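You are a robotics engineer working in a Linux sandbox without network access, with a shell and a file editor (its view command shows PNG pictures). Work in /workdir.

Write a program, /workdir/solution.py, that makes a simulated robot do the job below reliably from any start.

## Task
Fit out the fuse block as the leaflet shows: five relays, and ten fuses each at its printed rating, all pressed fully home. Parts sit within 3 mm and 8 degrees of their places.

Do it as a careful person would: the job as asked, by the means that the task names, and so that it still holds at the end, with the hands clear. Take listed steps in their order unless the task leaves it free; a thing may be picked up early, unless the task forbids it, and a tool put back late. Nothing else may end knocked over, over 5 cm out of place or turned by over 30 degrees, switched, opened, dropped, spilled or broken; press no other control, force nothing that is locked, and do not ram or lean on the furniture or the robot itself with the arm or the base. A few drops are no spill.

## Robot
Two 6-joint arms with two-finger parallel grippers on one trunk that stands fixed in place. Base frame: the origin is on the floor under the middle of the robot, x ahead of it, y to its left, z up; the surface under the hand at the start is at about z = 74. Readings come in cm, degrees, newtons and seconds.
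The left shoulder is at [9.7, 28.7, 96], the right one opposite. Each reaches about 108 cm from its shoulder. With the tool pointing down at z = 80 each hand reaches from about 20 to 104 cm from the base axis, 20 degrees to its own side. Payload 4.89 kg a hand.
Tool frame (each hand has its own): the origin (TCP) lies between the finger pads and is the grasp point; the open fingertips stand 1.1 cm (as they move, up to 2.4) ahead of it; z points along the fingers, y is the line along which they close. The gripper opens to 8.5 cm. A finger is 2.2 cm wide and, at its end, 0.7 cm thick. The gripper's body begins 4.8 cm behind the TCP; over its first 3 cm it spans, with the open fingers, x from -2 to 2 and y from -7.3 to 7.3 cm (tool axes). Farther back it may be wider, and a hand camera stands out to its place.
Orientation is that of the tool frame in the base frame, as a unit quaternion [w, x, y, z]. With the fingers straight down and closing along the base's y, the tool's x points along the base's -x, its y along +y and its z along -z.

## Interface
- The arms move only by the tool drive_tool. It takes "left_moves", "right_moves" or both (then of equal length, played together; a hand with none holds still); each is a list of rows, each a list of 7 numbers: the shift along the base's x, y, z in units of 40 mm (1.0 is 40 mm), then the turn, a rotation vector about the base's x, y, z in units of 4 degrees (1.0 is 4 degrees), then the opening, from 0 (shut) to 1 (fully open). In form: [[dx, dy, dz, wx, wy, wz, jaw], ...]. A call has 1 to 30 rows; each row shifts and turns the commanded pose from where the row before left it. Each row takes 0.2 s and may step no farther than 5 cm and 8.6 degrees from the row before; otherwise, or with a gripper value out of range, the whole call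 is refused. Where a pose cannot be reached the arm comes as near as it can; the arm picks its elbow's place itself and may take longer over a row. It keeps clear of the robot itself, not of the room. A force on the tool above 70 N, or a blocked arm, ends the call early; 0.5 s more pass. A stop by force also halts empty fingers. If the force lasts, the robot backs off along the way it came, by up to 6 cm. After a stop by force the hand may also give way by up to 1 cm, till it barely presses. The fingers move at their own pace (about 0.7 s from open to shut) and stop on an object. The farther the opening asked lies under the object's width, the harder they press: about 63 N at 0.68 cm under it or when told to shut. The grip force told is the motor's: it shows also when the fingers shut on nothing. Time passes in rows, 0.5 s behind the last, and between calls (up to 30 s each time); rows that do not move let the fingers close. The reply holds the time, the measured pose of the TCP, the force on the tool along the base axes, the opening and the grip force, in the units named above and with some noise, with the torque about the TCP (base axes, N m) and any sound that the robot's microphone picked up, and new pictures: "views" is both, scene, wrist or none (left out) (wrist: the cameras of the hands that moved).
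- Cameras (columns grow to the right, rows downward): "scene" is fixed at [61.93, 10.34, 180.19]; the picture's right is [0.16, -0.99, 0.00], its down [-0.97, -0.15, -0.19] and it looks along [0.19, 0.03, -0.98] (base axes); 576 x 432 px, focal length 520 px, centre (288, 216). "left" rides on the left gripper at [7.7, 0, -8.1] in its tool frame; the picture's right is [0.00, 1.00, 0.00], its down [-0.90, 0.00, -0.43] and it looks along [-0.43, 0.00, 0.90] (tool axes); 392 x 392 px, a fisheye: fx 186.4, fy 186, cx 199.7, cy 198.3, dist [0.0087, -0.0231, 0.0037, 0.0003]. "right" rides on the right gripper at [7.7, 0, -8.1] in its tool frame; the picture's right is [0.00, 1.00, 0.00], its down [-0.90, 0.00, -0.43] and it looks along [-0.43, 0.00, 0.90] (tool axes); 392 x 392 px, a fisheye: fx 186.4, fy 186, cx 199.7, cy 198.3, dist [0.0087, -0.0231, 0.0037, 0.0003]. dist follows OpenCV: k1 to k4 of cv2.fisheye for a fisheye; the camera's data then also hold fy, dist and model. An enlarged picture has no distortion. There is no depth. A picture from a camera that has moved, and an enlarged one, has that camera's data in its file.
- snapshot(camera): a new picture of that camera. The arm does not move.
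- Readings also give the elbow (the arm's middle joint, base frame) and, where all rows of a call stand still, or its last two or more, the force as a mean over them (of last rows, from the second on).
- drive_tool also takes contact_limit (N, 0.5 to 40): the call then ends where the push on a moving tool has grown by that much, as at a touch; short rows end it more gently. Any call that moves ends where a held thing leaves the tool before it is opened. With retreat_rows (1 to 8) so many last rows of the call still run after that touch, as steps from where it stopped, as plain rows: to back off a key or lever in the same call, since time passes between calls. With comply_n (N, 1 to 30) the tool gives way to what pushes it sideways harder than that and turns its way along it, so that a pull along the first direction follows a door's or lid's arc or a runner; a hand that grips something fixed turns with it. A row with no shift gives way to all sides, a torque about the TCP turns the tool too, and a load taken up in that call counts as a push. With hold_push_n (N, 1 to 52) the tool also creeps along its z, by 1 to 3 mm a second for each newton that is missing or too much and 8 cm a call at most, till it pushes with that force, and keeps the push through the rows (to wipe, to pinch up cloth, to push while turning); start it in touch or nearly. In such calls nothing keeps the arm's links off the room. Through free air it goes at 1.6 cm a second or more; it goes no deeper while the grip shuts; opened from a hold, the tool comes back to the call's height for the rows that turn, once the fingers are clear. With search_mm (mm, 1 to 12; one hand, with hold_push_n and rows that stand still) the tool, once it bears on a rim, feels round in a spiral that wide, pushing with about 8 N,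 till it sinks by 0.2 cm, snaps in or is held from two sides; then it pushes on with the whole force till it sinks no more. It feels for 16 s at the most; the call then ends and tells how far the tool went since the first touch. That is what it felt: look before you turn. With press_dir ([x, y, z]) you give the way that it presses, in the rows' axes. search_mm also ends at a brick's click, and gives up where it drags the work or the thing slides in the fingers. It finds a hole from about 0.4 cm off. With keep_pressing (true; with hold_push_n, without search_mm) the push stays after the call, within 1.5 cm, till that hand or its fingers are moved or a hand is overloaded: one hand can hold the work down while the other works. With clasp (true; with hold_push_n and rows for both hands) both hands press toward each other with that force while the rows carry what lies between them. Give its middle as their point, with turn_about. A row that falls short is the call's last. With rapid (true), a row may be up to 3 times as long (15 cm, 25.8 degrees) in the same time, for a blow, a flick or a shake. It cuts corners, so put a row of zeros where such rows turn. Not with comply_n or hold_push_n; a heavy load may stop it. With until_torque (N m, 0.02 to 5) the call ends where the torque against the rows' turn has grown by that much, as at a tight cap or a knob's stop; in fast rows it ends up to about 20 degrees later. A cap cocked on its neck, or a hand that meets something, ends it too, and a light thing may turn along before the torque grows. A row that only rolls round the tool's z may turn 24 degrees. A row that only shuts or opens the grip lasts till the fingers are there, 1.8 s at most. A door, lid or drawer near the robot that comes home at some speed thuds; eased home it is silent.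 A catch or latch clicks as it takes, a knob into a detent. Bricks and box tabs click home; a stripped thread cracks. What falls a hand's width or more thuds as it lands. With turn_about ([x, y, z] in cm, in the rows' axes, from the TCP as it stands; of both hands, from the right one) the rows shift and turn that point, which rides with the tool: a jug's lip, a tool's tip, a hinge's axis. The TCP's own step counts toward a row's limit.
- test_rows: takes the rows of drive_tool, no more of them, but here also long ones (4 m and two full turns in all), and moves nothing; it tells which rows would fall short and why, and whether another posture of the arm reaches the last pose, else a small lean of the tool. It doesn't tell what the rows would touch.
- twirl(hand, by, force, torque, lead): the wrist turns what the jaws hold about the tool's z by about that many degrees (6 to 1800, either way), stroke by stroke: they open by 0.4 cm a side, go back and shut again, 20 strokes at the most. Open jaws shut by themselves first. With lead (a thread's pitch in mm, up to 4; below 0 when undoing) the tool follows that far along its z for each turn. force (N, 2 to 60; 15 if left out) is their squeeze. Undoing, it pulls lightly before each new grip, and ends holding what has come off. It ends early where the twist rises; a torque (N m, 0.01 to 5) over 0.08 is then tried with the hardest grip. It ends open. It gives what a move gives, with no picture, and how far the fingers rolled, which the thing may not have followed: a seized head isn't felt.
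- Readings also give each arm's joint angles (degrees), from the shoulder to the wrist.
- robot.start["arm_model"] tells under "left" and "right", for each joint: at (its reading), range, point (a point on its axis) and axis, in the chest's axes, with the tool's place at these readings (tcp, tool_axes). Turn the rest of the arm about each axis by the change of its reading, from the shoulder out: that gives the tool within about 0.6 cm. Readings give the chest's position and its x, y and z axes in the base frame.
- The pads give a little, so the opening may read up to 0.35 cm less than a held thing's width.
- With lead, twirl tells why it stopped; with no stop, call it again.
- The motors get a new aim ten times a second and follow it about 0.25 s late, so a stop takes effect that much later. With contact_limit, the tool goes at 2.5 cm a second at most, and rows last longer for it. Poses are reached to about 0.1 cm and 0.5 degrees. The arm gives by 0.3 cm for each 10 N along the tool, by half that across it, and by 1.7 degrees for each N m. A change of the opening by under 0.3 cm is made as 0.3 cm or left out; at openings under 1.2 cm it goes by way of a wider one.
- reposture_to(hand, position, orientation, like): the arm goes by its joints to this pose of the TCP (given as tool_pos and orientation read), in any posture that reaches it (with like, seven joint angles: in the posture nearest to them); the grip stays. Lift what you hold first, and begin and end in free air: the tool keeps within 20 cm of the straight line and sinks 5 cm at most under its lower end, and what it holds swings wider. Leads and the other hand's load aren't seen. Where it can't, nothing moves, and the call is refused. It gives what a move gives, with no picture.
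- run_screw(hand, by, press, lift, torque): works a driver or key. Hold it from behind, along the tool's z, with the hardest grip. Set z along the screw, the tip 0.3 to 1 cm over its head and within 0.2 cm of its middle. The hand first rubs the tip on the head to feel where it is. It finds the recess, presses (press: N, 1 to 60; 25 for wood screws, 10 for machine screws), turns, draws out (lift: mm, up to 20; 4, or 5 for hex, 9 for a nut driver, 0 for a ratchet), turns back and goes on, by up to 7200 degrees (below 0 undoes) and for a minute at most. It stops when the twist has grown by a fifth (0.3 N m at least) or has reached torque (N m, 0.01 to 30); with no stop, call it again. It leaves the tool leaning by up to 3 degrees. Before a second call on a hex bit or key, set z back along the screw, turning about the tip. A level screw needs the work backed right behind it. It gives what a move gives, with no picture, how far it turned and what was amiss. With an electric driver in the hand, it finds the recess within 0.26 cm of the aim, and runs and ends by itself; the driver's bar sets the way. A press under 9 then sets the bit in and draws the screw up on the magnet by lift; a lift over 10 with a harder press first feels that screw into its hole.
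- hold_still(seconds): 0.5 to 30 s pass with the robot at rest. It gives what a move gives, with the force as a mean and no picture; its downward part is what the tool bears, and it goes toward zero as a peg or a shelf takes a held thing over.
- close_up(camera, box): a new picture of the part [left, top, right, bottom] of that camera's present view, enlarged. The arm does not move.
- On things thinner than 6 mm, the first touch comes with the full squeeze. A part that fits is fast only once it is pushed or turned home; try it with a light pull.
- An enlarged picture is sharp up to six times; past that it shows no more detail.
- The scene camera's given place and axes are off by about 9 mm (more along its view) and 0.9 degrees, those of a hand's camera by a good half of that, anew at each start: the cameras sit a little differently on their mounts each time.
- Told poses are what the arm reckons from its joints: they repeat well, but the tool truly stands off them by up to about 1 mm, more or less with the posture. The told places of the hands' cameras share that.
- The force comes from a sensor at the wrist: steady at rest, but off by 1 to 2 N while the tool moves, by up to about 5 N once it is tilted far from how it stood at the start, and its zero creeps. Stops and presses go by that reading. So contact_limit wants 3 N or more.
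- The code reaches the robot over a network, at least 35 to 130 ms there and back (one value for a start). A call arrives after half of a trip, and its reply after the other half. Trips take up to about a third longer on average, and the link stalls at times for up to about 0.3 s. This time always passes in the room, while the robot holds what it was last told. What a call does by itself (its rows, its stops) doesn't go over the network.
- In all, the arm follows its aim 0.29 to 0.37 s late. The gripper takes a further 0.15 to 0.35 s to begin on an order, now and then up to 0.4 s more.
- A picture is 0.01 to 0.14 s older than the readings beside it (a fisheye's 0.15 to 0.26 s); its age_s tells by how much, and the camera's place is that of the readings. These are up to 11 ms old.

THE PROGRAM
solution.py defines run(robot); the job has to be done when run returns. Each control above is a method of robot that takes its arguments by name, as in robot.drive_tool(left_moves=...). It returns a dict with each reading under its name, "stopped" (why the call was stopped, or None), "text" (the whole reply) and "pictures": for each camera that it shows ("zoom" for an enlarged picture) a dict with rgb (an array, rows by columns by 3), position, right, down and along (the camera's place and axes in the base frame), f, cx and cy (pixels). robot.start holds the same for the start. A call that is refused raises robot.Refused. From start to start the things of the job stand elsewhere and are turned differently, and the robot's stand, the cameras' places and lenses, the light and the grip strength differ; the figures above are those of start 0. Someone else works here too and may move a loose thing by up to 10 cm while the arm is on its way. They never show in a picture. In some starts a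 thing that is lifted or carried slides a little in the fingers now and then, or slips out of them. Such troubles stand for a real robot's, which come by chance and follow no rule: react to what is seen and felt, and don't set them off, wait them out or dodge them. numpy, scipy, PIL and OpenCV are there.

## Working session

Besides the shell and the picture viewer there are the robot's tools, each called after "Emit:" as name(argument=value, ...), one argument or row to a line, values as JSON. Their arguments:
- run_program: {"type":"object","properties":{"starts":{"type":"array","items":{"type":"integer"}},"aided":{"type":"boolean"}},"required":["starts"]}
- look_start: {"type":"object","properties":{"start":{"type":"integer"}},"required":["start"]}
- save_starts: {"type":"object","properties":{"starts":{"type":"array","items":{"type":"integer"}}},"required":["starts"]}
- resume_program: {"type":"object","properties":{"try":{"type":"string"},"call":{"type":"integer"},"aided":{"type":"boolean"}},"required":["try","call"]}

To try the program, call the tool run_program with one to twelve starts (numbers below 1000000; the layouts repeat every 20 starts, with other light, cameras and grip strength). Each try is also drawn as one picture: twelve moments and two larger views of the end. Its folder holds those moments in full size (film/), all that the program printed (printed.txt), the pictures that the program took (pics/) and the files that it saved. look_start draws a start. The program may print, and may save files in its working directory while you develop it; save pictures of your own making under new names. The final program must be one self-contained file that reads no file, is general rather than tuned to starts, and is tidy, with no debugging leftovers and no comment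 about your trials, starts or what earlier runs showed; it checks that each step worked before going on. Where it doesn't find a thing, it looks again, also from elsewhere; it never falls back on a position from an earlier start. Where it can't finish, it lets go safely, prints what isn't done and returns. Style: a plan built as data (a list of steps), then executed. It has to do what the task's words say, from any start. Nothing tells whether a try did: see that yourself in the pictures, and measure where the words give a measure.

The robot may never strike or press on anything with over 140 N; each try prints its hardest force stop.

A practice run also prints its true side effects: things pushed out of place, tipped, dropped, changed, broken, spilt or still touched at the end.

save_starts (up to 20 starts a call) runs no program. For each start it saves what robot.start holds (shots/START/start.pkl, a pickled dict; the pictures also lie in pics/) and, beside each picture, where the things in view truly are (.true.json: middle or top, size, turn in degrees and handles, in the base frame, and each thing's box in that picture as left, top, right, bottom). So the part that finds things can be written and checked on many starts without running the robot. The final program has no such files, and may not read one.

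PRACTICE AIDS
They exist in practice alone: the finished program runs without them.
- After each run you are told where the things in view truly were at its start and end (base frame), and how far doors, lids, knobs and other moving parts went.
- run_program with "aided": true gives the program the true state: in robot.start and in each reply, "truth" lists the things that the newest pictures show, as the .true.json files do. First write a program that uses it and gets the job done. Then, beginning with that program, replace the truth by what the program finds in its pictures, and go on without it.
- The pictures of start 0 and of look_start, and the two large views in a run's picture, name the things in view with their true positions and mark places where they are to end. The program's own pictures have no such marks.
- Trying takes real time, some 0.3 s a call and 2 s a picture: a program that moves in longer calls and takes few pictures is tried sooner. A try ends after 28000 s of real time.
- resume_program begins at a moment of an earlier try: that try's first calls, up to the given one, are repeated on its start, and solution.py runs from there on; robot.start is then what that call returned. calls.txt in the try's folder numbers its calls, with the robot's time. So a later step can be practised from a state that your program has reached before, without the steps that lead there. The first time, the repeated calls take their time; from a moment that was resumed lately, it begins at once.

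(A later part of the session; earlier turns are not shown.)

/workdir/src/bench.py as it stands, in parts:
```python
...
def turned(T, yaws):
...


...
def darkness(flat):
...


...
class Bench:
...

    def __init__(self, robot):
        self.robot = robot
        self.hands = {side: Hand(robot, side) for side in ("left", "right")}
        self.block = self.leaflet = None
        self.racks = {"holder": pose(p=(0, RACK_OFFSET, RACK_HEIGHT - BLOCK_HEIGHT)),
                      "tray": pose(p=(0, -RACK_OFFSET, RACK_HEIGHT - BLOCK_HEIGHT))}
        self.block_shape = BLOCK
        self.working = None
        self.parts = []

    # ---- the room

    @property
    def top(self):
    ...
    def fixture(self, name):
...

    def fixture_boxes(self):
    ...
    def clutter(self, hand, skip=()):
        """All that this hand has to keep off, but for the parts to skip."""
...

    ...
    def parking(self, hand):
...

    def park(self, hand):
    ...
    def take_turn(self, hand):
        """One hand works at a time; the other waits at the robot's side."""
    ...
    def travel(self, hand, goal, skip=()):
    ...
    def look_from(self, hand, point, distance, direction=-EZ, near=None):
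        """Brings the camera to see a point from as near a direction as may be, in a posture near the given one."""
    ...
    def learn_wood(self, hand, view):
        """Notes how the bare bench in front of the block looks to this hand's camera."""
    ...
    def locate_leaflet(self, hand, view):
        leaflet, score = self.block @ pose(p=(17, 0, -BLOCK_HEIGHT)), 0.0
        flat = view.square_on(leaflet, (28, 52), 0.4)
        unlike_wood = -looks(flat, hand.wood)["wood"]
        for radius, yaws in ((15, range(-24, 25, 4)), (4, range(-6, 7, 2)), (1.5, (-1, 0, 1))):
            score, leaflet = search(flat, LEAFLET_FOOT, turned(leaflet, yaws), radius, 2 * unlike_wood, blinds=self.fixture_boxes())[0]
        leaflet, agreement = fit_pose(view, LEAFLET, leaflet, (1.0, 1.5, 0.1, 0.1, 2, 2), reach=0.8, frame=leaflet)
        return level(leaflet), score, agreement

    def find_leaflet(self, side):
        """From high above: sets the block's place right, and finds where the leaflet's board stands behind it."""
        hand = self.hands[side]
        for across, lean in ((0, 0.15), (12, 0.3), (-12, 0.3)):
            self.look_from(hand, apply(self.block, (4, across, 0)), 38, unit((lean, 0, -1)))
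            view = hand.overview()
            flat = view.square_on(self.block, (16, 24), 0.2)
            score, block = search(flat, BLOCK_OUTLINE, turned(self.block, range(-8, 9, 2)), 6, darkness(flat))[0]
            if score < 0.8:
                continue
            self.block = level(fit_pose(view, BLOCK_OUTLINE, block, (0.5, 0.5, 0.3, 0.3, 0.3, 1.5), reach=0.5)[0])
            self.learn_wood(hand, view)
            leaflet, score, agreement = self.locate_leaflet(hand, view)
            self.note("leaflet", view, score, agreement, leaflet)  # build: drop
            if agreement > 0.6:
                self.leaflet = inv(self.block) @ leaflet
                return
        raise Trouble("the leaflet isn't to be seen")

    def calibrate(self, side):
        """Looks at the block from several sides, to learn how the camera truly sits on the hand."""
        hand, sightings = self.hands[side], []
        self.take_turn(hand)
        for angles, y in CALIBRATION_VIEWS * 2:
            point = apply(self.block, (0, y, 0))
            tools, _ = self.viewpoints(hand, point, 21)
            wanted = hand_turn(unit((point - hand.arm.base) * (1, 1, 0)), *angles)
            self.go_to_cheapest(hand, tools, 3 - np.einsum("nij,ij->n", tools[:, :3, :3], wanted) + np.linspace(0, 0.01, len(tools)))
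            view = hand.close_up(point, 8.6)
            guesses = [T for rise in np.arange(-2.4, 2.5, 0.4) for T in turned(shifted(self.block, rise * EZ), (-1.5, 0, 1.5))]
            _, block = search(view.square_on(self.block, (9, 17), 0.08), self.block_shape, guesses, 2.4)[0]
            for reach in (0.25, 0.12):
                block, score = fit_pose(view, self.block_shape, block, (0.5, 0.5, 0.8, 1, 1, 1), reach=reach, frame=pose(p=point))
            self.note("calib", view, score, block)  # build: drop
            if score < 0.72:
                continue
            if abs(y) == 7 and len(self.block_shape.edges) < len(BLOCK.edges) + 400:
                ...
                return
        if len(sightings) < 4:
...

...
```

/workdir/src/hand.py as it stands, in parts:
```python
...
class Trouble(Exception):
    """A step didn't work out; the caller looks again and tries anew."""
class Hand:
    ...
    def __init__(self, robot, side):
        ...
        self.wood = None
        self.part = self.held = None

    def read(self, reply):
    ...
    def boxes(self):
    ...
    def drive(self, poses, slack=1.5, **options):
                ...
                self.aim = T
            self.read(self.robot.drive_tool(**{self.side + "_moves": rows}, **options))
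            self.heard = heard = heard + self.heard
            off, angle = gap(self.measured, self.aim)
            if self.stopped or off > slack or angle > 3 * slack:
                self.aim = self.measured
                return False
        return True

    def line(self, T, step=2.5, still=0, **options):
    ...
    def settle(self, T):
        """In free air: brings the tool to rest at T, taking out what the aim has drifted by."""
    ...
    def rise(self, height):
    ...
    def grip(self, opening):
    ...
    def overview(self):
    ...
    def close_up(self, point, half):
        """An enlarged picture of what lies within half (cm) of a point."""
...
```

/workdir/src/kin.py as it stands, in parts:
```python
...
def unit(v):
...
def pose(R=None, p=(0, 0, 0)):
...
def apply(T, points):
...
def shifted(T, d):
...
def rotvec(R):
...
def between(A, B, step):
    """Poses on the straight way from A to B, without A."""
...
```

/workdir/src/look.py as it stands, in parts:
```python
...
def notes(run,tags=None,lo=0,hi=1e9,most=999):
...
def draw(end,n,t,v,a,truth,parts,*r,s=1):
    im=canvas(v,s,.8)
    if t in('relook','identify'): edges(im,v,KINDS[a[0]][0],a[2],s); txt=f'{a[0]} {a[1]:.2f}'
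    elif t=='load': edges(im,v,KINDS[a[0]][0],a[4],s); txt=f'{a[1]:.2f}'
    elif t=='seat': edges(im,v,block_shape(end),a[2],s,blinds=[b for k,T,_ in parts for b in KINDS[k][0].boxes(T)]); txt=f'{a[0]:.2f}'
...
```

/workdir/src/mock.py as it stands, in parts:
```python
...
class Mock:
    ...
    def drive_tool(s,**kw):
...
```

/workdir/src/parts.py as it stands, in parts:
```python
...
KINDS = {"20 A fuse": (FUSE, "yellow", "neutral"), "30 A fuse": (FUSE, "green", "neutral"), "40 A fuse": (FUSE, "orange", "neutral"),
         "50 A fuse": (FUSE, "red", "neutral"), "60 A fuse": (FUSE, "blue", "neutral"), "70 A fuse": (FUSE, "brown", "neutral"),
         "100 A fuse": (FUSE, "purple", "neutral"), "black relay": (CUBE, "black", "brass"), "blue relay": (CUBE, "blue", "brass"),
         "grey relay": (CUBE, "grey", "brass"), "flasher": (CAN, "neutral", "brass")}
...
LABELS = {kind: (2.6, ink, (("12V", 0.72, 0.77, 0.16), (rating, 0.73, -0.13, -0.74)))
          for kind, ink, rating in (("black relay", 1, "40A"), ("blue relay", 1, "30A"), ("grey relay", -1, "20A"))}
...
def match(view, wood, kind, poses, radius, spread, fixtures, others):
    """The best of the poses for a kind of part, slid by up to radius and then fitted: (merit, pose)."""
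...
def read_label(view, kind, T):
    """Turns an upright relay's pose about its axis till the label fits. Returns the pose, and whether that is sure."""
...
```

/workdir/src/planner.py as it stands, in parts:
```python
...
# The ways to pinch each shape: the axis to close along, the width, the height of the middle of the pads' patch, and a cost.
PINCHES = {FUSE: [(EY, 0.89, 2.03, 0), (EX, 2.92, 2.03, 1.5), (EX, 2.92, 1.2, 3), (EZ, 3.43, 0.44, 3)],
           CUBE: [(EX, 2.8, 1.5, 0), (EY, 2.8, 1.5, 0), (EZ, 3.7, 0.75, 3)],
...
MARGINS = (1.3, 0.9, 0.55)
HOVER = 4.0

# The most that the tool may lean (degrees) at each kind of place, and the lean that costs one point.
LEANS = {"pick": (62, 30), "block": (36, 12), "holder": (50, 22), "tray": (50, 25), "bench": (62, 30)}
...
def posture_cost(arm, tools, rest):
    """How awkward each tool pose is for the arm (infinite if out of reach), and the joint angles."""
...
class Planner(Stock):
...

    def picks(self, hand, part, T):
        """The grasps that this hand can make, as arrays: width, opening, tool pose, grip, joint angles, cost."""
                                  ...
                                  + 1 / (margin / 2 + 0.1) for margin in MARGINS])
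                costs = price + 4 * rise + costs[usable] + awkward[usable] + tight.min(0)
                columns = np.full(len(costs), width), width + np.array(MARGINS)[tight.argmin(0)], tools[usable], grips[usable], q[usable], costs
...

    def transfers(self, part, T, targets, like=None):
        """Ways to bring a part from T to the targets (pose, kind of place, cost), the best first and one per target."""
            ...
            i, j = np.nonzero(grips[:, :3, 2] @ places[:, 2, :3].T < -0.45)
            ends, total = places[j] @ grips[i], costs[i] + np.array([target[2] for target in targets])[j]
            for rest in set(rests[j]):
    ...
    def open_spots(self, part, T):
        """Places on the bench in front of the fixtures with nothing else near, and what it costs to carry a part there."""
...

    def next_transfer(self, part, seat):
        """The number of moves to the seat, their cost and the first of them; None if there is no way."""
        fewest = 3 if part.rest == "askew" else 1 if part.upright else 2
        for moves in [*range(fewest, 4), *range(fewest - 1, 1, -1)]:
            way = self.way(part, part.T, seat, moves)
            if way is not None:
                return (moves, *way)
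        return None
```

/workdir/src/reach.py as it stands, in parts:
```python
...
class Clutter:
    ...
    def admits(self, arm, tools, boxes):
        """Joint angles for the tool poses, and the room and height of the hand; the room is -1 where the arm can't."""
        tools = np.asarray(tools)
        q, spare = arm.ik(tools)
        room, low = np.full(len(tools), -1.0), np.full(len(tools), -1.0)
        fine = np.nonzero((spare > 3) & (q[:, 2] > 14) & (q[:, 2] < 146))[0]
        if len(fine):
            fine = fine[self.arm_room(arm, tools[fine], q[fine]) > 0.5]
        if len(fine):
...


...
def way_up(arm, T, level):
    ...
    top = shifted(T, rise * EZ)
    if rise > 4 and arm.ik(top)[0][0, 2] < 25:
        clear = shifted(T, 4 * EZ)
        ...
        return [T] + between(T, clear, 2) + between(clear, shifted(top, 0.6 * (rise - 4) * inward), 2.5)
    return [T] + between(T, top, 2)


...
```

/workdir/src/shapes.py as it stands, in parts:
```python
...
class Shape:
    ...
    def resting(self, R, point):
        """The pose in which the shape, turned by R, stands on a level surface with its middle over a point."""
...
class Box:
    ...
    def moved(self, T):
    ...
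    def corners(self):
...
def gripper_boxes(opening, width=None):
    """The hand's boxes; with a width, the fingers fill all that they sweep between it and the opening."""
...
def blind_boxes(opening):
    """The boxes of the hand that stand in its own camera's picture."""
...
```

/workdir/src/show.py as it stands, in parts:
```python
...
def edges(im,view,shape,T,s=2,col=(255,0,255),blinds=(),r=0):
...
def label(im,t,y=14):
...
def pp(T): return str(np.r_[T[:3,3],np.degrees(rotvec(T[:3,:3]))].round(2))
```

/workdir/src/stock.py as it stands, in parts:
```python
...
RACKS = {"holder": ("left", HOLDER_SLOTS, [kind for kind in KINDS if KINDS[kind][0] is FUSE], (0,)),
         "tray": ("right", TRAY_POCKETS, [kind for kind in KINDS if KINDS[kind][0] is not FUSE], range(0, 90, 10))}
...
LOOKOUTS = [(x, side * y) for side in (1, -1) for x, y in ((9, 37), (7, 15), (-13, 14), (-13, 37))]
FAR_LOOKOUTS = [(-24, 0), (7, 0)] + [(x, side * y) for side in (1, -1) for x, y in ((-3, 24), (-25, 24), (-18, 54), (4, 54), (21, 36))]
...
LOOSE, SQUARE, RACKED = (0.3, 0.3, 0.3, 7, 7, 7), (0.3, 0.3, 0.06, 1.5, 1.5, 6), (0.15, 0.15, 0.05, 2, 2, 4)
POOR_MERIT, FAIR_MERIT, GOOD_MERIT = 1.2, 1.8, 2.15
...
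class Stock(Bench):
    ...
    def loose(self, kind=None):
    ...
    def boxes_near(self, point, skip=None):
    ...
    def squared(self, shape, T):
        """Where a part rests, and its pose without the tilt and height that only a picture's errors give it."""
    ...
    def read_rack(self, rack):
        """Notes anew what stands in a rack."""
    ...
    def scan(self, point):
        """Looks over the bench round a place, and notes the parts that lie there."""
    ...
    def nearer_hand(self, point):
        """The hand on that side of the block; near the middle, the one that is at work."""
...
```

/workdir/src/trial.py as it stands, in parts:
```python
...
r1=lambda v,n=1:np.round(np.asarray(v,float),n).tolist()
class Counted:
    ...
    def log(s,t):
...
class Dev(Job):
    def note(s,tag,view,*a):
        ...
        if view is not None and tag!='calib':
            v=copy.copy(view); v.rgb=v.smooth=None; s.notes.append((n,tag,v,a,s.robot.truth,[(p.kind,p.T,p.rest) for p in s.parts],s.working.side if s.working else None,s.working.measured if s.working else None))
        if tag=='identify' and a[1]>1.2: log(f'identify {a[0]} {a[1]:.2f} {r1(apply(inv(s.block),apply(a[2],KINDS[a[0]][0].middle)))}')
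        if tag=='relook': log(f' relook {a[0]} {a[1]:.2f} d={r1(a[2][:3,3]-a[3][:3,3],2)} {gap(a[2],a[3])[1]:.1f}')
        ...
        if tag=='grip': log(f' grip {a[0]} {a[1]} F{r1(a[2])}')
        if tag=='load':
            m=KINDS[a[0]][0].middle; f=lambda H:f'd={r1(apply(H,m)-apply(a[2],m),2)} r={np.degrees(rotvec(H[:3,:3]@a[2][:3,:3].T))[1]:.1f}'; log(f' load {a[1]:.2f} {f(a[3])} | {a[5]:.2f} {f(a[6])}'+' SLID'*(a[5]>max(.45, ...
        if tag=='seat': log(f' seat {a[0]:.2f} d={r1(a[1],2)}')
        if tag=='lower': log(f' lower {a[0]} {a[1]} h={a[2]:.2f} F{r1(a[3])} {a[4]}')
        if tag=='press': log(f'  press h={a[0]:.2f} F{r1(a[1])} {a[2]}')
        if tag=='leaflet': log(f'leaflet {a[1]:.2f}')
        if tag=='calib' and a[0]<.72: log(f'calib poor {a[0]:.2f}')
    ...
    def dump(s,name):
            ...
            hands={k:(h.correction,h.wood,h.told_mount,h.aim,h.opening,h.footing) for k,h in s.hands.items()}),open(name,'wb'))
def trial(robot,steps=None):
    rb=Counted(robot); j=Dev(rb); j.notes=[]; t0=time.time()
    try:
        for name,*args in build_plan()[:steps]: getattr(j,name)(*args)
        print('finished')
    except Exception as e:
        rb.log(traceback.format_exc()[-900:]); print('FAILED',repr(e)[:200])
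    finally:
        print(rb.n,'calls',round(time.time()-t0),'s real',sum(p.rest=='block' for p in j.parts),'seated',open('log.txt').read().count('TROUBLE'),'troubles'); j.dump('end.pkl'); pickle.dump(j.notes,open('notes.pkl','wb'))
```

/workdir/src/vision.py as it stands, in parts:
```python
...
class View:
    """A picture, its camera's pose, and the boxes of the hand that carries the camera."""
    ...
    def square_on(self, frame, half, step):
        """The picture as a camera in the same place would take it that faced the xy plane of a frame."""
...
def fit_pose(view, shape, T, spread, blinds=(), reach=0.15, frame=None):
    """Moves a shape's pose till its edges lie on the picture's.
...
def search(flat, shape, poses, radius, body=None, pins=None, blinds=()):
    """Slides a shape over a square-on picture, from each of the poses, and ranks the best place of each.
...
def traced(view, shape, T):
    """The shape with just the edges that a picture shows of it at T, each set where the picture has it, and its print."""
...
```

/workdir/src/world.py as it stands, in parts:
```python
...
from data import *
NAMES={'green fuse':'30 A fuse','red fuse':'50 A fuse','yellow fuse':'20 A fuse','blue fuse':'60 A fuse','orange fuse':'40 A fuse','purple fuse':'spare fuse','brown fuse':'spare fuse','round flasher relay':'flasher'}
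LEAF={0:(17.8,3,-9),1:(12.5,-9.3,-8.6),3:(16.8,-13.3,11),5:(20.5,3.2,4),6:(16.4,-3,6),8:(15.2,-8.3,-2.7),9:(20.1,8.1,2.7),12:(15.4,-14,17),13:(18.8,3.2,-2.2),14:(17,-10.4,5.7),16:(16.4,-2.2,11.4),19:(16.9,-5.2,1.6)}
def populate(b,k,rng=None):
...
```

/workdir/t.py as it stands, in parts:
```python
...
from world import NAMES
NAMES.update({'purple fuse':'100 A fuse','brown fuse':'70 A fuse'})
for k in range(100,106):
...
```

```bash
cd /workdir/src; python - <<'EOF'
s=open('hand.py').read()
s=s.replace("self.part = self.held = None\n","self.part = self.held = self.outline = None\n")
s=s.replace('''            self.read(self.robot.drive_tool(**{self.side + "_moves": rows}, **options))
''','''            try:
                self.read(self.robot.drive_tool(**{self.side + "_moves": rows}, **options))
            except self.robot.Refused as refusal:
                self.aim = self.measured
                raise Trouble(f"a move was refused ({refusal})") from refusal
''')
s+='''
    def load_view(self):
        """An enlarged picture of the part in the hand, in the tool's frame."""
        view = self.close_up(apply(self.measured @ self.held, self.part.shape.middle), 3.8)
        return View(view.lens, self.mount, blind_boxes(self.width))
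'''
open('hand.py','w').write(s)

s=open('reach.py').read()
a=s.index("    if rise > 4 and arm.ik"); b=s.index("    return [T] + between(T, top, 2)")
s=s[:a]+'''    if rise > 1.5 and arm.ik(top)[0][0, 2] < 25:
        clear = shifted(T, 1.5 * EZ)
        inward = unit((arm.base - T[:3, 3]) * (1, 1, 0))
        return [T, clear] + between(clear, shifted(top, 0.6 * (rise - 1.5) * inward), 2.5)
'''+s[b:]
open('reach.py','w').write(s)

s=open('bench.py').read()
a=s.index("    def find_leaflet("); b=s.index("    def calibrate(self")
s=s[:a]+'''    def overviews(self, hand):
        """Pictures from high above the block, each from another place."""
        for across, lean in ((0, 0.15), (12, 0.3), (-12, 0.3), (0, 0.5)):
            self.look_from(hand, apply(self.block, (4, across, 0)), 38, unit((lean, 0, -1)))
            yield hand.overview()

    def place_block(self, side):
        for view in self.overviews(self.hands[side]):
            flat = view.square_on(self.block, (16, 24), 0.2)
            score, block = search(flat, BLOCK_OUTLINE, turned(self.block, range(-8, 9, 2)), 6, darkness(flat))[0]
            if score > 0.8:
                self.block = level(fit_pose(view, BLOCK_OUTLINE, block, (0.5, 0.5, 0.3, 0.3, 0.3, 1.5), reach=0.5)[0])
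                return
        raise Trouble("the fuse block isn't where it first seemed to be")

    def find_leaflet(self, side):
        """Finds where the leaflet's board stands behind the block, since the hands have to keep off it."""
        hand = self.hands[side]
        for view in self.overviews(hand):
            self.learn_wood(hand, view)
            leaflet, agreement = self.locate_leaflet(hand, view)
            self.note("leaflet", view, agreement, leaflet)  # build: drop
            if agreement > 0.6:
                self.leaflet = inv(self.block) @ leaflet
                return
        if self.leaflet is None:
            raise Trouble("the leaflet isn't to be seen")

'''+s[b:]
s=s.replace("leaflet, score = self.block @ pose(p=(17, 0, -BLOCK_HEIGHT)), 0.0","leaflet = self.block @ pose(p=(17, 0, -BLOCK_HEIGHT))")
s=s.replace("            score, leaflet = search(flat, LEAFLET_FOOT","            _, leaflet = search(flat, LEAFLET_FOOT")
s=s.replace("return level(leaflet), score, agreement","return level(leaflet), agreement")
open('bench.py','w').write(s)

s=open('planner.py').read()
s=s.replace('''PINCHES = {FUSE: [(EY, 0.89, 2.03, 0), (EX, 2.92, 2.03, 1.5), (EX, 2.92, 1.2, 3), (EZ, 3.43, 0.44, 3)],''',
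'''PINCHES = {FUSE: [(EY, 0.89, 2.03, 0), (EX, 2.92, 2.03, 1.5), (EX, 2.92, 1.2, 3), (EZ, 3.43, 0.44, 8)],''')
s=s.replace('''    q, spare = arm.ik(tools)
    cost = (lean / usual) ** 2 + np.maximum(0, 35 - q[:, 2]) / 6 + np.maximum(0, 14 - spare) / 4
    return np.where((lean < most) & (spare > 5) & (q[:, 2] > 17), cost, np.inf), q''',
'''    q, spare = arm.ik(tools)
    lifted, spare_lifted = arm.ik(pose(p=(HOVER + 1.5) * EZ) @ tools)
    spare, bend = np.minimum(spare, spare_lifted), np.minimum(q[:, 2], lifted[:, 2])
    cost = (lean / usual) ** 2 + np.maximum(0, 30 - bend) / 6 + np.maximum(0, 14 - spare) / 4
    return np.where((lean < most) & (spare > 4) & (bend > 15), cost, np.inf), q''')
s=s.replace('''    def picks(self, hand, part, T):''','''    def __init__(self, robot):
        super().__init__(robot)
        self.mishaps = []

    def shunning_cost(self, tools):
        """Grows with each mishap at a tool pose much like these, so that another way is tried."""
        cost = np.zeros(len(tools))
        for T in self.mishaps:
            alike = np.einsum("nij,ij->n", tools[:, :3, :3], T[:3, :3]) > 1 + 2 * np.cos(np.radians(25))
            cost += 3 * (alike & (np.linalg.norm(tools[:, :3, 3] - T[:3, 3], axis=1) < 2))
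        return cost

    def picks(self, hand, part, T):''')
s=s.replace("costs = price + 4 * rise + costs[usable] + awkward[usable] + tight.min(0)","costs = price + 4 * rise + costs[usable] + awkward[usable] + tight.min(0) + self.shunning_cost(tools[usable])")
s=s.replace("ends, total = places[j] @ grips[i], costs[i] + np.array([target[2] for target in targets])[j]","ends = places[j] @ grips[i]\n            total = costs[i] + np.array([target[2] for target in targets])[j] + self.shunning_cost(ends)")
a=s.index("    def next_transfer(")
s=s[:a]+'''    def next_transfer(self, part, seat):
        """The cost of the best way to the seat and its first transfer; None if there is no way."""
        fewest, ways = 1 if part.upright else 3 if part.rest == "askew" else 2, []
        for moves in [*range(fewest, 4), *range(fewest - 1, 1, -1)]:
            way = self.way(part, part.T, seat, moves)
            if way is not None:
                ways.append((way[0] + MOVE_COST * moves, way[1]))
            if ways and min(cost for cost, _ in ways) < (MOVE_COST + 7) * (moves + 1):
                break
        return min(ways, key=lambda way: way[0], default=None)
'''
s=s.replace("HOVER = 4.0\n","HOVER = 4.0\nMOVE_COST = 3.0\n")
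open('planner.py','w').write(s)
EOF
cat > moves.py <<'EOF'
from planner import *  # build: drop

# ---------------------------------------------------------------- taking parts up and setting them down

MOST_PUSH = 56.0

# The height (cm) over its place under which a part's pins must be in their slots.
ENTERED = {"block": 0.96, "holder": 0.9, "tray": 0.8, "bench": 0.45}

# Where to try next (cm, in the part's frame) when its pins meet a rim.
FEELERS = [(0, 0), (0, 0), (0, 0.17), (0, -0.17), (0.2, 0), (-0.2, 0), (0, 0.33), (0, -0.33)]

# How far a part's pose in the fingers may be off, along (cm) and about (degrees) the tool's axes.
UNMOVED, WELL_KNOWN = (0.03, 0.02, 0.03, 0.2, 0.5, 0.2), (0.04, 0.06, 0.07, 1, 1, 1)
ROUGHLY_KNOWN, SLID = (0.2, 0.1, 0.25, 2, 7, 2), (0.4, 0.02, 0.4, 0.2, 6, 0.2)


def follow(view, shape, held, spread, lead):
    """The pose of a shape in the fingers and how well it fits: near the last one, unless another fits better by a lead."""
    kept, agreement = fit_pose(view, shape, held, spread, reach=0.03 + spread[2])
    results = [(agreement + lead, agreement, kept)]
    if agreement + lead < 0.92:
        middle = apply(held, shape.middle)
        sight = unit((middle - view.eye) * (1, 0, 1))
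        flat = view.square_on(pose(view.T[:3, :3] * (1, -1, -1), middle), 4.4, 0.03)
        guesses = [pose(rot(EY, angle), middle + depth * sight) @ pose(p=-middle) @ held
                   for angle in range(-30, 31, 6) for depth in (-0.5, 0, 0.5, 1, 1.5)]
        for _, T in search(flat, shape, guesses, 2.2)[:4]:
            T = shifted(T, (middle - apply(T, shape.middle))[1] * EY)
            for reach in (0.12, 0.05):
                T, agreement = fit_pose(view, shape, T, SLID, reach=reach)
            results.append((agreement, agreement, T))
    _, agreement, T = max(results, key=lambda result: result[0])
    return T, agreement


class Mover(Planner):
    """Carries out transfers, and checks each move by sight and touch."""

    def relook(self, hand, part):
        """From close above a part: sets its pose right, with a relay's turn from its label."""
        view = hand.close_up(part.middle, 3.6)
        spread = {"askew": LOOSE, "bench": SQUARE}.get(part.rest, RACKED)
        merit, T = match(view, hand.wood, part.kind, [part.T], 0.5, spread, self.fixture_boxes(), self.boxes_near(part.middle, part))
        self.note("relook", view, part.kind, merit, T, part.T)  # build: drop
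        if merit < FAIR_MERIT:
            raise Trouble(f"the {part.kind} is no longer where it was")
        part.rest, part.T = self.squared(part.shape, T)
        if part.upright and part.kind in LABELS:
            part.T, sure = read_label(view, part.kind, part.T)
            if not sure:
                raise Trouble(f"the {part.kind}'s label can't be read")

    def approach(self, part, seat, transfer):
        """Brings a hand over the part, till what it sees there agrees with the transfer; returns the transfer."""
        for _ in range(4):
            hand, before, over = transfer.hand, part.T, shifted(transfer.tool, HOVER * EZ)
            self.attempted = transfer.tool
            self.take_turn(hand)
            hand.opening = transfer.opening
            self.travel(hand, over)
            hand.settle(over)
            self.relook(hand, part)
            off, angle = gap(before, part.T)
            again = self.transfers(part, part.T, [(transfer.target, transfer.rest, 0)], transfer) if off < 0.8 and angle < 12 else []
            way = again[0] if again else self.next_transfer(part, seat)
            if way is None:
                raise Trouble(f"there is no way to grip the {part.kind}")
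            last, transfer = transfer, way[1]
            off, angle = gap(last.tool, transfer.tool)
            if transfer.hand is hand and off < 1.5 and angle < 14:
                return transfer
        raise Trouble(f"the {part.kind} looks different each time")

    def take(self, part, transfer):
        hand, near = transfer.hand, shifted(transfer.tool, 0.6 * EZ)
        if abs(hand.width - transfer.opening) > 0.2:
            hand.grip(transfer.opening)
        hand.settle(shifted(transfer.tool, HOVER * EZ))
        if not hand.line(near, step=0.4, contact_limit=5):
            raise Trouble(f"the fingers met something over the {part.kind}")
        hand.line(transfer.tool, step=0.15, still=1, contact_limit=5)
        if gap(hand.measured, transfer.tool)[0] > 0.3:
            raise Trouble(f"the fingers met something beside the {part.kind}")
        held = inv(hand.measured) @ transfer.tool @ inv(transfer.grip)
        hand.grip(0)
        self.note("grip", None, transfer.width, hand.width, hand.force)  # build: drop
        endwise = abs(held[1, 2]) > 0.9
        pinched = [corners for corners in (part.shape.corners, np.concatenate(part.shape.body))[:1 + endwise]
                   if -0.4 < hand.width - (np.ptp(corners[:, 2]) if endwise else transfer.width) < 0.25]
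        if not pinched:
            raise Trouble(f"the fingers didn't close on the {part.kind}")
        middle = (pinched[0].max(0) + pinched[0].min(0)) / 2
        hand.part, hand.held = part, shifted(held, -apply(held, middle)[1] * EY)
        self.parts.remove(part)
        view = hand.load_view()
        hand.held, agreement = follow(view, part.shape, hand.held, ROUGHLY_KNOWN if part.rest == "askew" or endwise else WELL_KNOWN, 0.3)
        self.note("gripped", view, part.kind, agreement, held, hand.held)  # build: drop
        hand.outline = traced(view, part.shape, hand.held)
        hand.rise(HOVER)
        self.check_grip(hand)

    def check_grip(self, hand):
        if hand.width < 0.4:
            raise Trouble(f"the {hand.part.kind} slipped out of the fingers")

    def locate_load(self, hand):
        """Looks whether the part has slid in the fingers, and if so, to where."""
        self.check_grip(hand)
        view = hand.load_view()
        held, agreement = follow(view, hand.outline, hand.held, UNMOVED, 0.06)
        self.note("load", view, hand.part.kind, agreement, hand.held, held)  # build: drop
        if agreement < 0.55:
            raise Trouble(f"the {hand.part.kind} has slid far in the fingers")
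        hand.held = held

    def locate_seat(self, hand, seat, skip=None):
        """The seat's pose as the hand's camera sees it from here, which takes out the arm's own error."""
        eye = (hand.measured @ hand.mount)[:3, 3]
        view = hand.close_up(seat[:3, 3] + 1.5 * unit((eye - seat[:3, 3]) * (1, 1, 0)), 6.5)
        blinds = [box.moved(hand.measured) for box in hand.load] + [box for part in self.parts for box in part.boxes()]
        for _, block in search(view.square_on(seat, 9, 0.04), self.block_shape, [self.block], 0.4, blinds=blinds):
            block, agreement = fit_pose(view, self.block_shape, block, (0.1, 0.1, 0.15, 0.2, 0.2, 0.3), blinds, 0.1, seat)
            seen = block @ inv(self.block) @ seat
            self.note("seat", view, agreement, seen[:3, 3] - seat[:3, 3], block)  # build: drop
            if agreement > 0.6 and gap(seen, seat)[0] < 0.4:
                return pose(seat[:3, :3], seen[:3, 3])
        return seat

    def set_in(self, transfer):
        """Carries the part to its target, and lowers it till it rests there; in the block, presses it home."""
        hand, target, rest = transfer.hand, transfer.target, transfer.rest
        depth = 0.0 if rest == "bench" else -hand.part.shape.corners[:, 2].min()
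        over = shifted(target, (depth + 1.6) * EZ)
        self.attempted = target @ transfer.grip
        self.travel(hand, over @ inv(hand.held))
        for feeler in FEELERS:
            hand.settle(over @ inv(hand.held))
            self.locate_load(hand)
            place = self.locate_seat(hand, target) if rest == "block" else target
            tool = place @ pose(p=(*feeler, 0)) @ inv(hand.held)
            off, angle = gap(inv(hand.held), transfer.grip)
            _, room, low = self.clutter(hand).admits(hand.arm, [tool], gripper_boxes(hand.width))
            if rest != "bench" and off > 1.2 or angle > 25 or min(room[0], low[0]) < -0.15:
                raise Trouble(f"the {hand.part.kind} sits badly in the fingers")
            hand.settle(shifted(tool, (depth + 0.5) * EZ))
            hand.line(shifted(tool, -0.3 * EZ), step=0.15, still=1, contact_limit=11 if rest == "block" else 3.5)
            self.check_grip(hand)
            height = hand.measured[2, 3] - tool[2, 3]
            self.note("lower", None, rest, feeler, height, hand.force, hand.heard)  # build: drop
            if height < ENTERED[rest] and (rest != "block" or self.press(hand, place)):
                return
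            hand.rise(depth + 0.5)
        raise Trouble(f"the {hand.part.kind} doesn't go into its place")

    def press(self, hand, seat):
        """Pushes straight down, harder step by step, till the part snaps in or bears firmly. Tells whether it is home."""
        def height():
            return (hand.measured @ hand.held)[2, 3] - seat[2, 3]

        while "snap" not in hand.heard and hand.force[2] < (MOST_PUSH if height() > 0.12 else 30) and height() > -0.3:
            if hand.aim[2, 3] < hand.measured[2, 3] - 4 or not hand.line(shifted(hand.aim, -0.4 * EZ), step=0.2, slack=5):
                break
        snapped = "snap" in hand.heard
        self.note("press", None, height(), hand.force, hand.heard)  # build: drop
        hand.line(shifted(hand.aim, hand.measured[:3, 3] - hand.aim[:3, 3]), step=0.8, slack=5)
        if not snapped:
            self.locate_load(hand)
        return snapped or height() < 0.2

    def release(self, hand):
        """Opens as far as there is room, and lifts the hand clear."""
        clutter, hand.part = self.clutter(hand), None
        roomy = [margin for margin in MARGINS if clutter.room(hand.measured[None], gripper_boxes(hand.width + margin, hand.width))[0][0] > 0.15]
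        hand.grip(hand.width + max(roomy, default=MARGINS[-1]))
        hand.rise(HOVER)

    def lay_down(self, hand):
        """Lowers what the hand holds onto the open bench, however it hangs, and lets go."""
        hand.rise(2.5)
        T = hand.measured @ hand.held
        tools = np.array([hand.part.shape.resting(rot(EZ, yaw) @ T[:3, :3], point) @ inv(hand.held)
                          for point, _ in self.open_spots(hand.part, T) for yaw in range(0, 360, 20)])
        awkward, q = posture_cost(hand.arm, tools, "bench")
        tool = tools[np.argmin(awkward + 0.02 * np.abs(q - hand.joints).max(1))]
        self.travel(hand, shifted(tool, 3.0 * EZ))
        hand.line(shifted(tool, -1.0 * EZ), step=0.2, contact_limit=4)
        self.release(hand)

    def carry_out(self, part, seat, transfer):
        transfer = self.approach(part, seat, transfer)
        self.note("transfer", None, part.kind, part.rest, transfer)  # build: drop
        self.take(part, transfer)
        self.set_in(transfer)
        part.rest, part.T = transfer.rest, transfer.target
        self.release(transfer.hand)
        self.parts.append(part)
EOF
cat > job.py <<'EOF'
from moves import *  # build: drop

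# ---------------------------------------------------------------- the job

# What the leaflet shows, from left to right.
RELAYS = list(zip(("black relay", "blue relay", "flasher", "grey relay", "black relay"), RELAY_SEATS))
FUSES = list(zip((f"{amperes} A fuse" for amperes in (30, 50, 20, 60, 40, 20, 30, 40, 60, 50)), FUSE_SEATS))


class Job(Mover):
    def __init__(self, robot):
        super().__init__(robot)
        self.attempted = None
        self.lost = collections.Counter()
        self.confirmed = []

    def seat_pose(self, seat):
        return self.block @ pose(p=(*seat, 0))

    def seated(self, kind, seat):
        """The part that is home in a seat, or None."""
        here = [part for part in self.parts if part.rest == "block" and gap(part.T, self.seat_pose(seat))[0] < 0.5]
        return here[0] if here and here[0].kind == kind else None

    def missing(self):
        return collections.Counter(kind for kind, _ in RELAYS + FUSES) - collections.Counter(part.kind for part in self.parts)

    def survey(self):
        for rack in ("holder", "tray"):
            self.read_rack(rack)
            for x, y in LOOKOUTS:
                if (y > 0) == (rack == "holder"):
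                    with contextlib.suppress(Trouble):
                        self.scan(apply(self.block, (x, y, 0)))
        self.hunt(self.block[:3, 3])
        self.note("survey", None)  # build: drop

    def hunt(self, point):
        """Looks round a place, then ever farther off, then closely at the fixtures, till all parts are accounted for."""
        def by_distance(points):
            return sorted(points, key=lambda other: np.linalg.norm((other - point)[:2]))

        racks = sorted(RACKS, key=lambda rack: np.linalg.norm(self.fixture(rack)[:3, 3] - point))
        tops = [apply(self.fixture(name), (x, y, 1.0)) for name, _, _, (long, wide), _ in FIXTURE_SIZES
                for x in np.linspace(-0.65, 0.65, int(long / 2)) * long for y in np.linspace(-1, 1, int(wide / 2)) * wide]
        lookouts, tops = by_distance(apply(self.block, [(x, y, 0) for x, y in LOOKOUTS + FAR_LOOKOUTS])), by_distance(tops)
        looks_ = [(self.read_rack, racks[0])] * int(np.linalg.norm((self.fixture(racks[0])[:3, 3] - point)[:2]) < 10)
        looks_ += [(self.scan, point), *((self.scan, other) for other in lookouts[:2]), *((self.examine, top) for top in tops[:3])]
        looks_ += [*((self.scan, other) for other in lookouts[2:]), *((self.read_rack, rack) for rack in racks), *((self.examine, top) for top in tops[3:])]
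        for look, where in looks_:
            if not self.missing() - self.lost:
                return
            with contextlib.suppress(Trouble):
                look(where)
        self.lost = self.missing()

    def free_hand(self, hand):
        """Gets a hand empty and clear of things, whatever it was doing."""
        if hand.part is not None and hand.width > 0.4:
            with contextlib.suppress(Trouble):
                return self.lay_down(hand)
        if hand.part is not None and hand.width > 0.4:
            hand.line(shifted(hand.aim, -12 * EZ), step=0.3, contact_limit=4)
        hand.part = None
        if hand.opening < hand.width:
            self.release(hand)
        else:
            hand.rise(2.0)

    def recover(self, part):
        """After a move went wrong: frees the hand, and finds out where the part is now."""
        hand = self.working
        self.mishaps.append(self.attempted)
        carried = hand.part is not None
        self.free_hand(hand)
        if part in self.parts:
            self.parts.remove(part)
        self.hunt(apply(hand.measured @ hand.held, part.shape.middle) if carried else part.middle)

    def choose(self, places):
        """The part to move next, its seat and the transfer. Parts on the block come first, then those that stand ready."""
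        def stage(part):
            on_block = (np.abs(apply(inv(self.block), part.middle)[:2]) < FIXTURE_SIZES[0][2]).all()
            return 0 if on_block else 1 if part.upright else 3 if part.rest == "askew" else 2

        for level, (kind, seat) in itertools.product(range(4), places):
            parts = [part for part in self.loose(kind) if stage(part) == level]
            ways = [(self.next_transfer(part, self.seat_pose(seat)), part) for part in parts]
            ways = [(*way, part) for way, part in ways if way is not None]
            if ways:
                cost, transfer, part = min(ways, key=lambda way: way[0])
                self.note("info", None, "  cost", round(cost, 1))  # build: drop
                return part, self.seat_pose(seat), transfer
        return None

    def fill(self, places):
        """Brings a part of the right kind home in each of the places."""
        for _ in range(3 * len(places) + 12):
            empty = [place for place in places if not self.seated(*place)]
            choice = self.choose(empty)
            if choice is None:
                if empty: self.note("trouble", None, f"no way for {empty}, missing {self.missing()}")  # build: drop
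                return
            try:
                self.carry_out(*choice)
            except Trouble as trouble:
                self.note("trouble", None, trouble)  # build: drop
                self.recover(choice[0])

    def inspect(self, places):
        """Looks at each seated part from the side, and takes back from the count those that don't sit fully home."""
        for kind, seat in places:
            part = self.seated(kind, seat)
            if part is None or part in self.confirmed:
                continue
            hand = self.nearer_hand(part.middle)
            self.look_from(hand, part.middle, 19, unit((0.75, 0, -1)))
            seen = self.locate_seat(hand, part.T)
            view, guesses = hand.close_up(part.middle, 3.8), [shifted(seen, height * EZ) for height in (0, 0.4, 0.8, 1.2)]
            merit, T = match(view, hand.wood, kind, guesses, 0.1, (0.04, 0.04, 0.3, 1, 1, 2), self.fixture_boxes(), self.boxes_near(part.middle, part))
            self.note("inspect", view, kind, merit, T, seen)  # build: drop
            if merit < FAIR_MERIT:
                self.parts.remove(part)
                self.hunt(part.middle)
            elif T[2, 3] > seen[2, 3] + 0.3:
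                part.rest, part.T = "askew", T
            else:
                self.confirmed.append(part)

    def search_again(self):
        """Gives up no part as lost before it has been looked for once more."""
        self.lost.clear()
        self.hunt(self.block[:3, 3])

    def withdraw(self):
        for hand in self.hands.values():
            if hand.part is not None:
                self.free_hand(hand)
        for hand in self.hands.values():
            with contextlib.suppress(Trouble):
                self.park(hand)


def build_plan():
    """The steps in their order; each is the name of one of Job's methods, and its arguments."""
    get_ready = [("find_block",), ("place_block", "right"), ("find_leaflet", "right"), ("calibrate_both",), ("find_leaflet", "left"), ("survey",)]
    fit_out = [("fill", RELAYS), ("fill", FUSES[:5]), ("fill", FUSES[5:]), ("inspect", RELAYS + FUSES)]
    make_good = [("search_again",), ("fill", RELAYS + FUSES), ("inspect", RELAYS + FUSES)]
    return get_ready + fit_out + 2 * make_good


def run(robot):
    job = Job(robot)
    try:
        for name, *arguments in build_plan():
            for _ in range(3):
                try:
                    getattr(job, name)(*arguments)
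                    break
                except Trouble as trouble:
                    print(f"{name}: {trouble}")
            else:
                break
    finally:
        job.withdraw()
    undone = [f"{kind} in place {i + 1}" for row in (RELAYS, FUSES) for i, (kind, seat) in enumerate(row)
              if job.seated(kind, seat) not in job.confirmed]
    print("Not done: " + ", ".join(undone) if undone else "All five relays and ten fuses are home.")
EOF
python - <<'EOF'
s=open('/workdir/src/trial.py').read()
a=s.index("        if tag=='load':"); b=s.index("        if tag=='seat'")
s=s[:a]+'''        if tag in('load','gripped'):
            m=KINDS[a[0]][0].middle; d=apply(a[3],m)-apply(a[2],m); r=np.degrees(rotvec(a[3][:3,:3]@a[2][:3,:3].T))[1]
            log(f' {tag} {a[1]:.2f} d={r1(d,2)} r={r:.1f}'+' SLID'*bool(tag=='load' and np.abs(d).max()>.06))
        if tag=='inspect': log(f'inspect {a[0]} {a[1]:.2f} d={r1(a[2][:3,3]-a[3][:3,3],2)}')
'''+s[b:]
s=s.replace("log(f'leaflet {a[1]:.2f}')","log(f'leaflet {a[0]:.2f} {pp(inv(s.block)@a[1])}')")
s=s.replace("if tag=='identify' and a[1]>1.2","if tag=='identify' and a[1]>1.5")
s=s.replace("v=copy.copy(view); v.rgb=v.smooth=None; s.notes.append(","v=copy.copy(view); v.rgb=v.smooth=None; v.lens=dict(v.lens,rgb=np.asarray(v.lens['rgb'],np.uint8)); v.inside=None if v.inside.all() else v.inside; s.notes.append(")
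a=s.index("def trial(")
s=s[:a]+'''def trial(robot,steps=None):
    rb=Counted(robot); jobs=[]; t0=time.time(); plan=build_plan()[:steps]
    def make(r): j=Dev(r); j.notes=[]; jobs.append(j); return j
    job.Job=make; job.build_plan=lambda:plan
    try: job.run(rb)
    except Exception as e:
        rb.log(traceback.format_exc()[-1200:]); print('FAILED',repr(e)[:200])
    finally:
        j=jobs[0]; print(rb.n,'calls',round(time.time()-t0),'s real',sum(p.rest=='block' for p in j.parts),'seated',open('log.txt').read().count('TROUBLE'),'troubles'); j.dump('end.pkl'); pickle.dump(j.notes,open('notes.pkl','wb'))
'''
open('/workdir/src/trial.py','w').write(s)
s=open('/workdir/src/look.py').read()
s=s.replace("if t in('relook','identify')","if t in('relook','identify','inspect')").replace("elif t=='load': edges(im,v,KINDS[a[0]][0],a[4],s)","elif t in('load','gripped'): edges(im,v,KINDS[a[0]][0],a[3],s)")
open('/workdir/src/look.py','w').write(s)
s=open('/workdir/src/world.py').read()
s=s.replace("'purple fuse':'spare fuse','brown fuse':'spare fuse'","'purple fuse':'100 A fuse','brown fuse':'70 A fuse'")
open('/workdir/src/world.py','w').write(s)
EOF
sed -i 's/def locate_seat(self, hand, seat, skip=None)/def locate_seat(self, hand, seat)/' moves.py
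cat > ../t2.py <<'EOF'
import sys; sys.path.insert(0,'/workdir/src')
from world import *
from job import *
for k in (0,3,13):
    b=Job(Mock(k)); b.note=lambda *a:None; populate(b,k); b.working=b.hands['right']
    for h in b.hands.values(): h.measured=b.parking(h)
    for p in b.loose():
        pl=[s for kd,s in RELAYS+FUSES if kd==p.kind]
        if not pl: continue
        t0=time.time(); w=b.next_transfer(p,b.seat_pose(pl[0])); print(k,p.kind,p.rest,None if w is None else (round(w[0],1),w[1].rest,w[1].width),round(time.time()-t0,1),end=' | ')
    print()
EOF
python ../t2.py; python -m pyflakes job.py 2>/dev/null | grep -v "may be undefined" | head
```

```text
0 30 A fuse bench (np.float64(37.3), 'bench', np.float64(2.92)) 0.8 | 0 50 A fuse holder (np.float64(9.0), 'block', np.float64(2.92)) 0.3 | 0 20 A fuse bench (np.float64(25.1), 'holder', np.float64(2.92)) 0.4 | 0 60 A fuse bench (np.float64(24.0), 'holder', np.float64(2.92)) 0.5 | 0 40 A fuse holder (np.float64(10.9), 'block', np.float64(0.89)) 0.3 | 0 20 A fuse holder (np.float64(10.9), 'block', np.float64(0.89)) 0.3 | 0 30 A fuse bench (np.float64(24.0), 'holder', np.float64(2.92)) 0.5 | 0 40 A fuse askew (np.float64(39.5), 'bench', np.float64(2.92)) 0.9 | 0 60 A fuse holder (np.float64(7.2), 'block', np.float64(0.89)) 0.3 | 0 50 A fuse holder (np.float64(10.9), 'block', np.float64(0.89)) 0.3 | 0 black relay bench (np.float64(21.6), 'bench', np.float64(2.8)) 0.4 | 0 blue relay tray (np.float64(16.1), 'block', np.float64(2.8)) 0.1 | 0 flasher bench (np.float64(28.1), 'tray', np.float64(2.92)) 1.1 | 0 grey relay bench (np.float64(24.6), 'bench', np.float64(2.8)) 0.6 | 0 black relay tray (np.float64(18.4), 'bench', np.float64(2.8)) 0.7 | 
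3 30 A fuse holder (np.float64(9.0), 'block', np.float64(2.92)) 0.4 | 3 50 A fuse bench (np.float64(24.6), 'holder', np.float64(2.92)) 0.8 | 3 20 A fuse bench (np.float64(38.3), 'bench', np.float64(2.92)) 1.4 | 3 60 A fuse bench (np.float64(27.1), 'holder', np.float64(2.92)) 0.8 | 3 40 A fuse holder (np.float64(12.0), 'block', np.float64(0.89)) 0.3 | 3 20 A fuse holder (np.float64(11.3), 'block', np.float64(0.89)) 0.4 | 3 30 A fuse holder (np.float64(7.1), 'block', np.float64(0.89)) 0.5 | 3 40 A fuse askew None 0.4 | 3 60 A fuse bench (np.float64(47.2), 'bench', np.float64(3.43)) 0.9 | 3 50 A fuse holder (np.float64(10.9), 'block', np.float64(0.89)) 0.4 | 3 black relay tray (np.float64(7.3), 'block', np.float64(2.8)) 0.2 | 3 blue relay bench (np.float64(18.5), 'bench', np.float64(2.8)) 0.5 | 3 flasher askew (np.float64(31.5), 'bench', np.float64(2.92)) 1.7 | 3 grey relay bench (np.float64(19.9), 'bench', np.float64(2.8)) 0.6 | 3 black relay bench (np.float64(18.7), 'bench', np.float64(2.8)) 0.4 | 
13 30 A fuse bench (np.float64(26.2), 'holder', np.float64(2.92)) 0.4 | 13 50 A fuse holder (np.float64(9.3), 'block', np.float64(2.92)) 0.3 | 13 20 A fuse askew None 0.3 | 13 60 A fuse bench (np.float64(36.6), 'bench', np.float64(2.92)) 1.9 | 13 40 A fuse bench (np.float64(53.4), 'bench', np.float64(3.43)) 0.6 | 13 20 A fuse holder (np.float64(10.0), 'block', np.float64(2.92)) 0.3 | 13 30 A fuse holder (np.float64(9.0), 'block', np.float64(2.92)) 0.4 | 13 40 A fuse bench (np.float64(43.6), 'bench', np.float64(2.92)) 0.9 | 13 60 A fuse bench (np.float64(40.4), 'bench', np.float64(2.92)) 0.8 | 13 50 A fuse bench (np.float64(41.5), 'bench', np.float64(2.92)) 0.7 | 13 black relay bench (np.float64(28.4), 'bench', np.float64(2.8)) 0.7 | 13 blue relay tray (np.float64(8.5), 'block',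 np.float64(2.8)) 0.2 | 13 flasher bench (np.float64(32.5), 'bench', np.float64(4.3)) 1.5 | 13 grey relay bench (np.float64(23.4), 'bench', np.float64(2.8)) 0.4 | 13 black relay tray (np.float64(9.8), 'block', np.float64(2.8)) 0.1 | 
```

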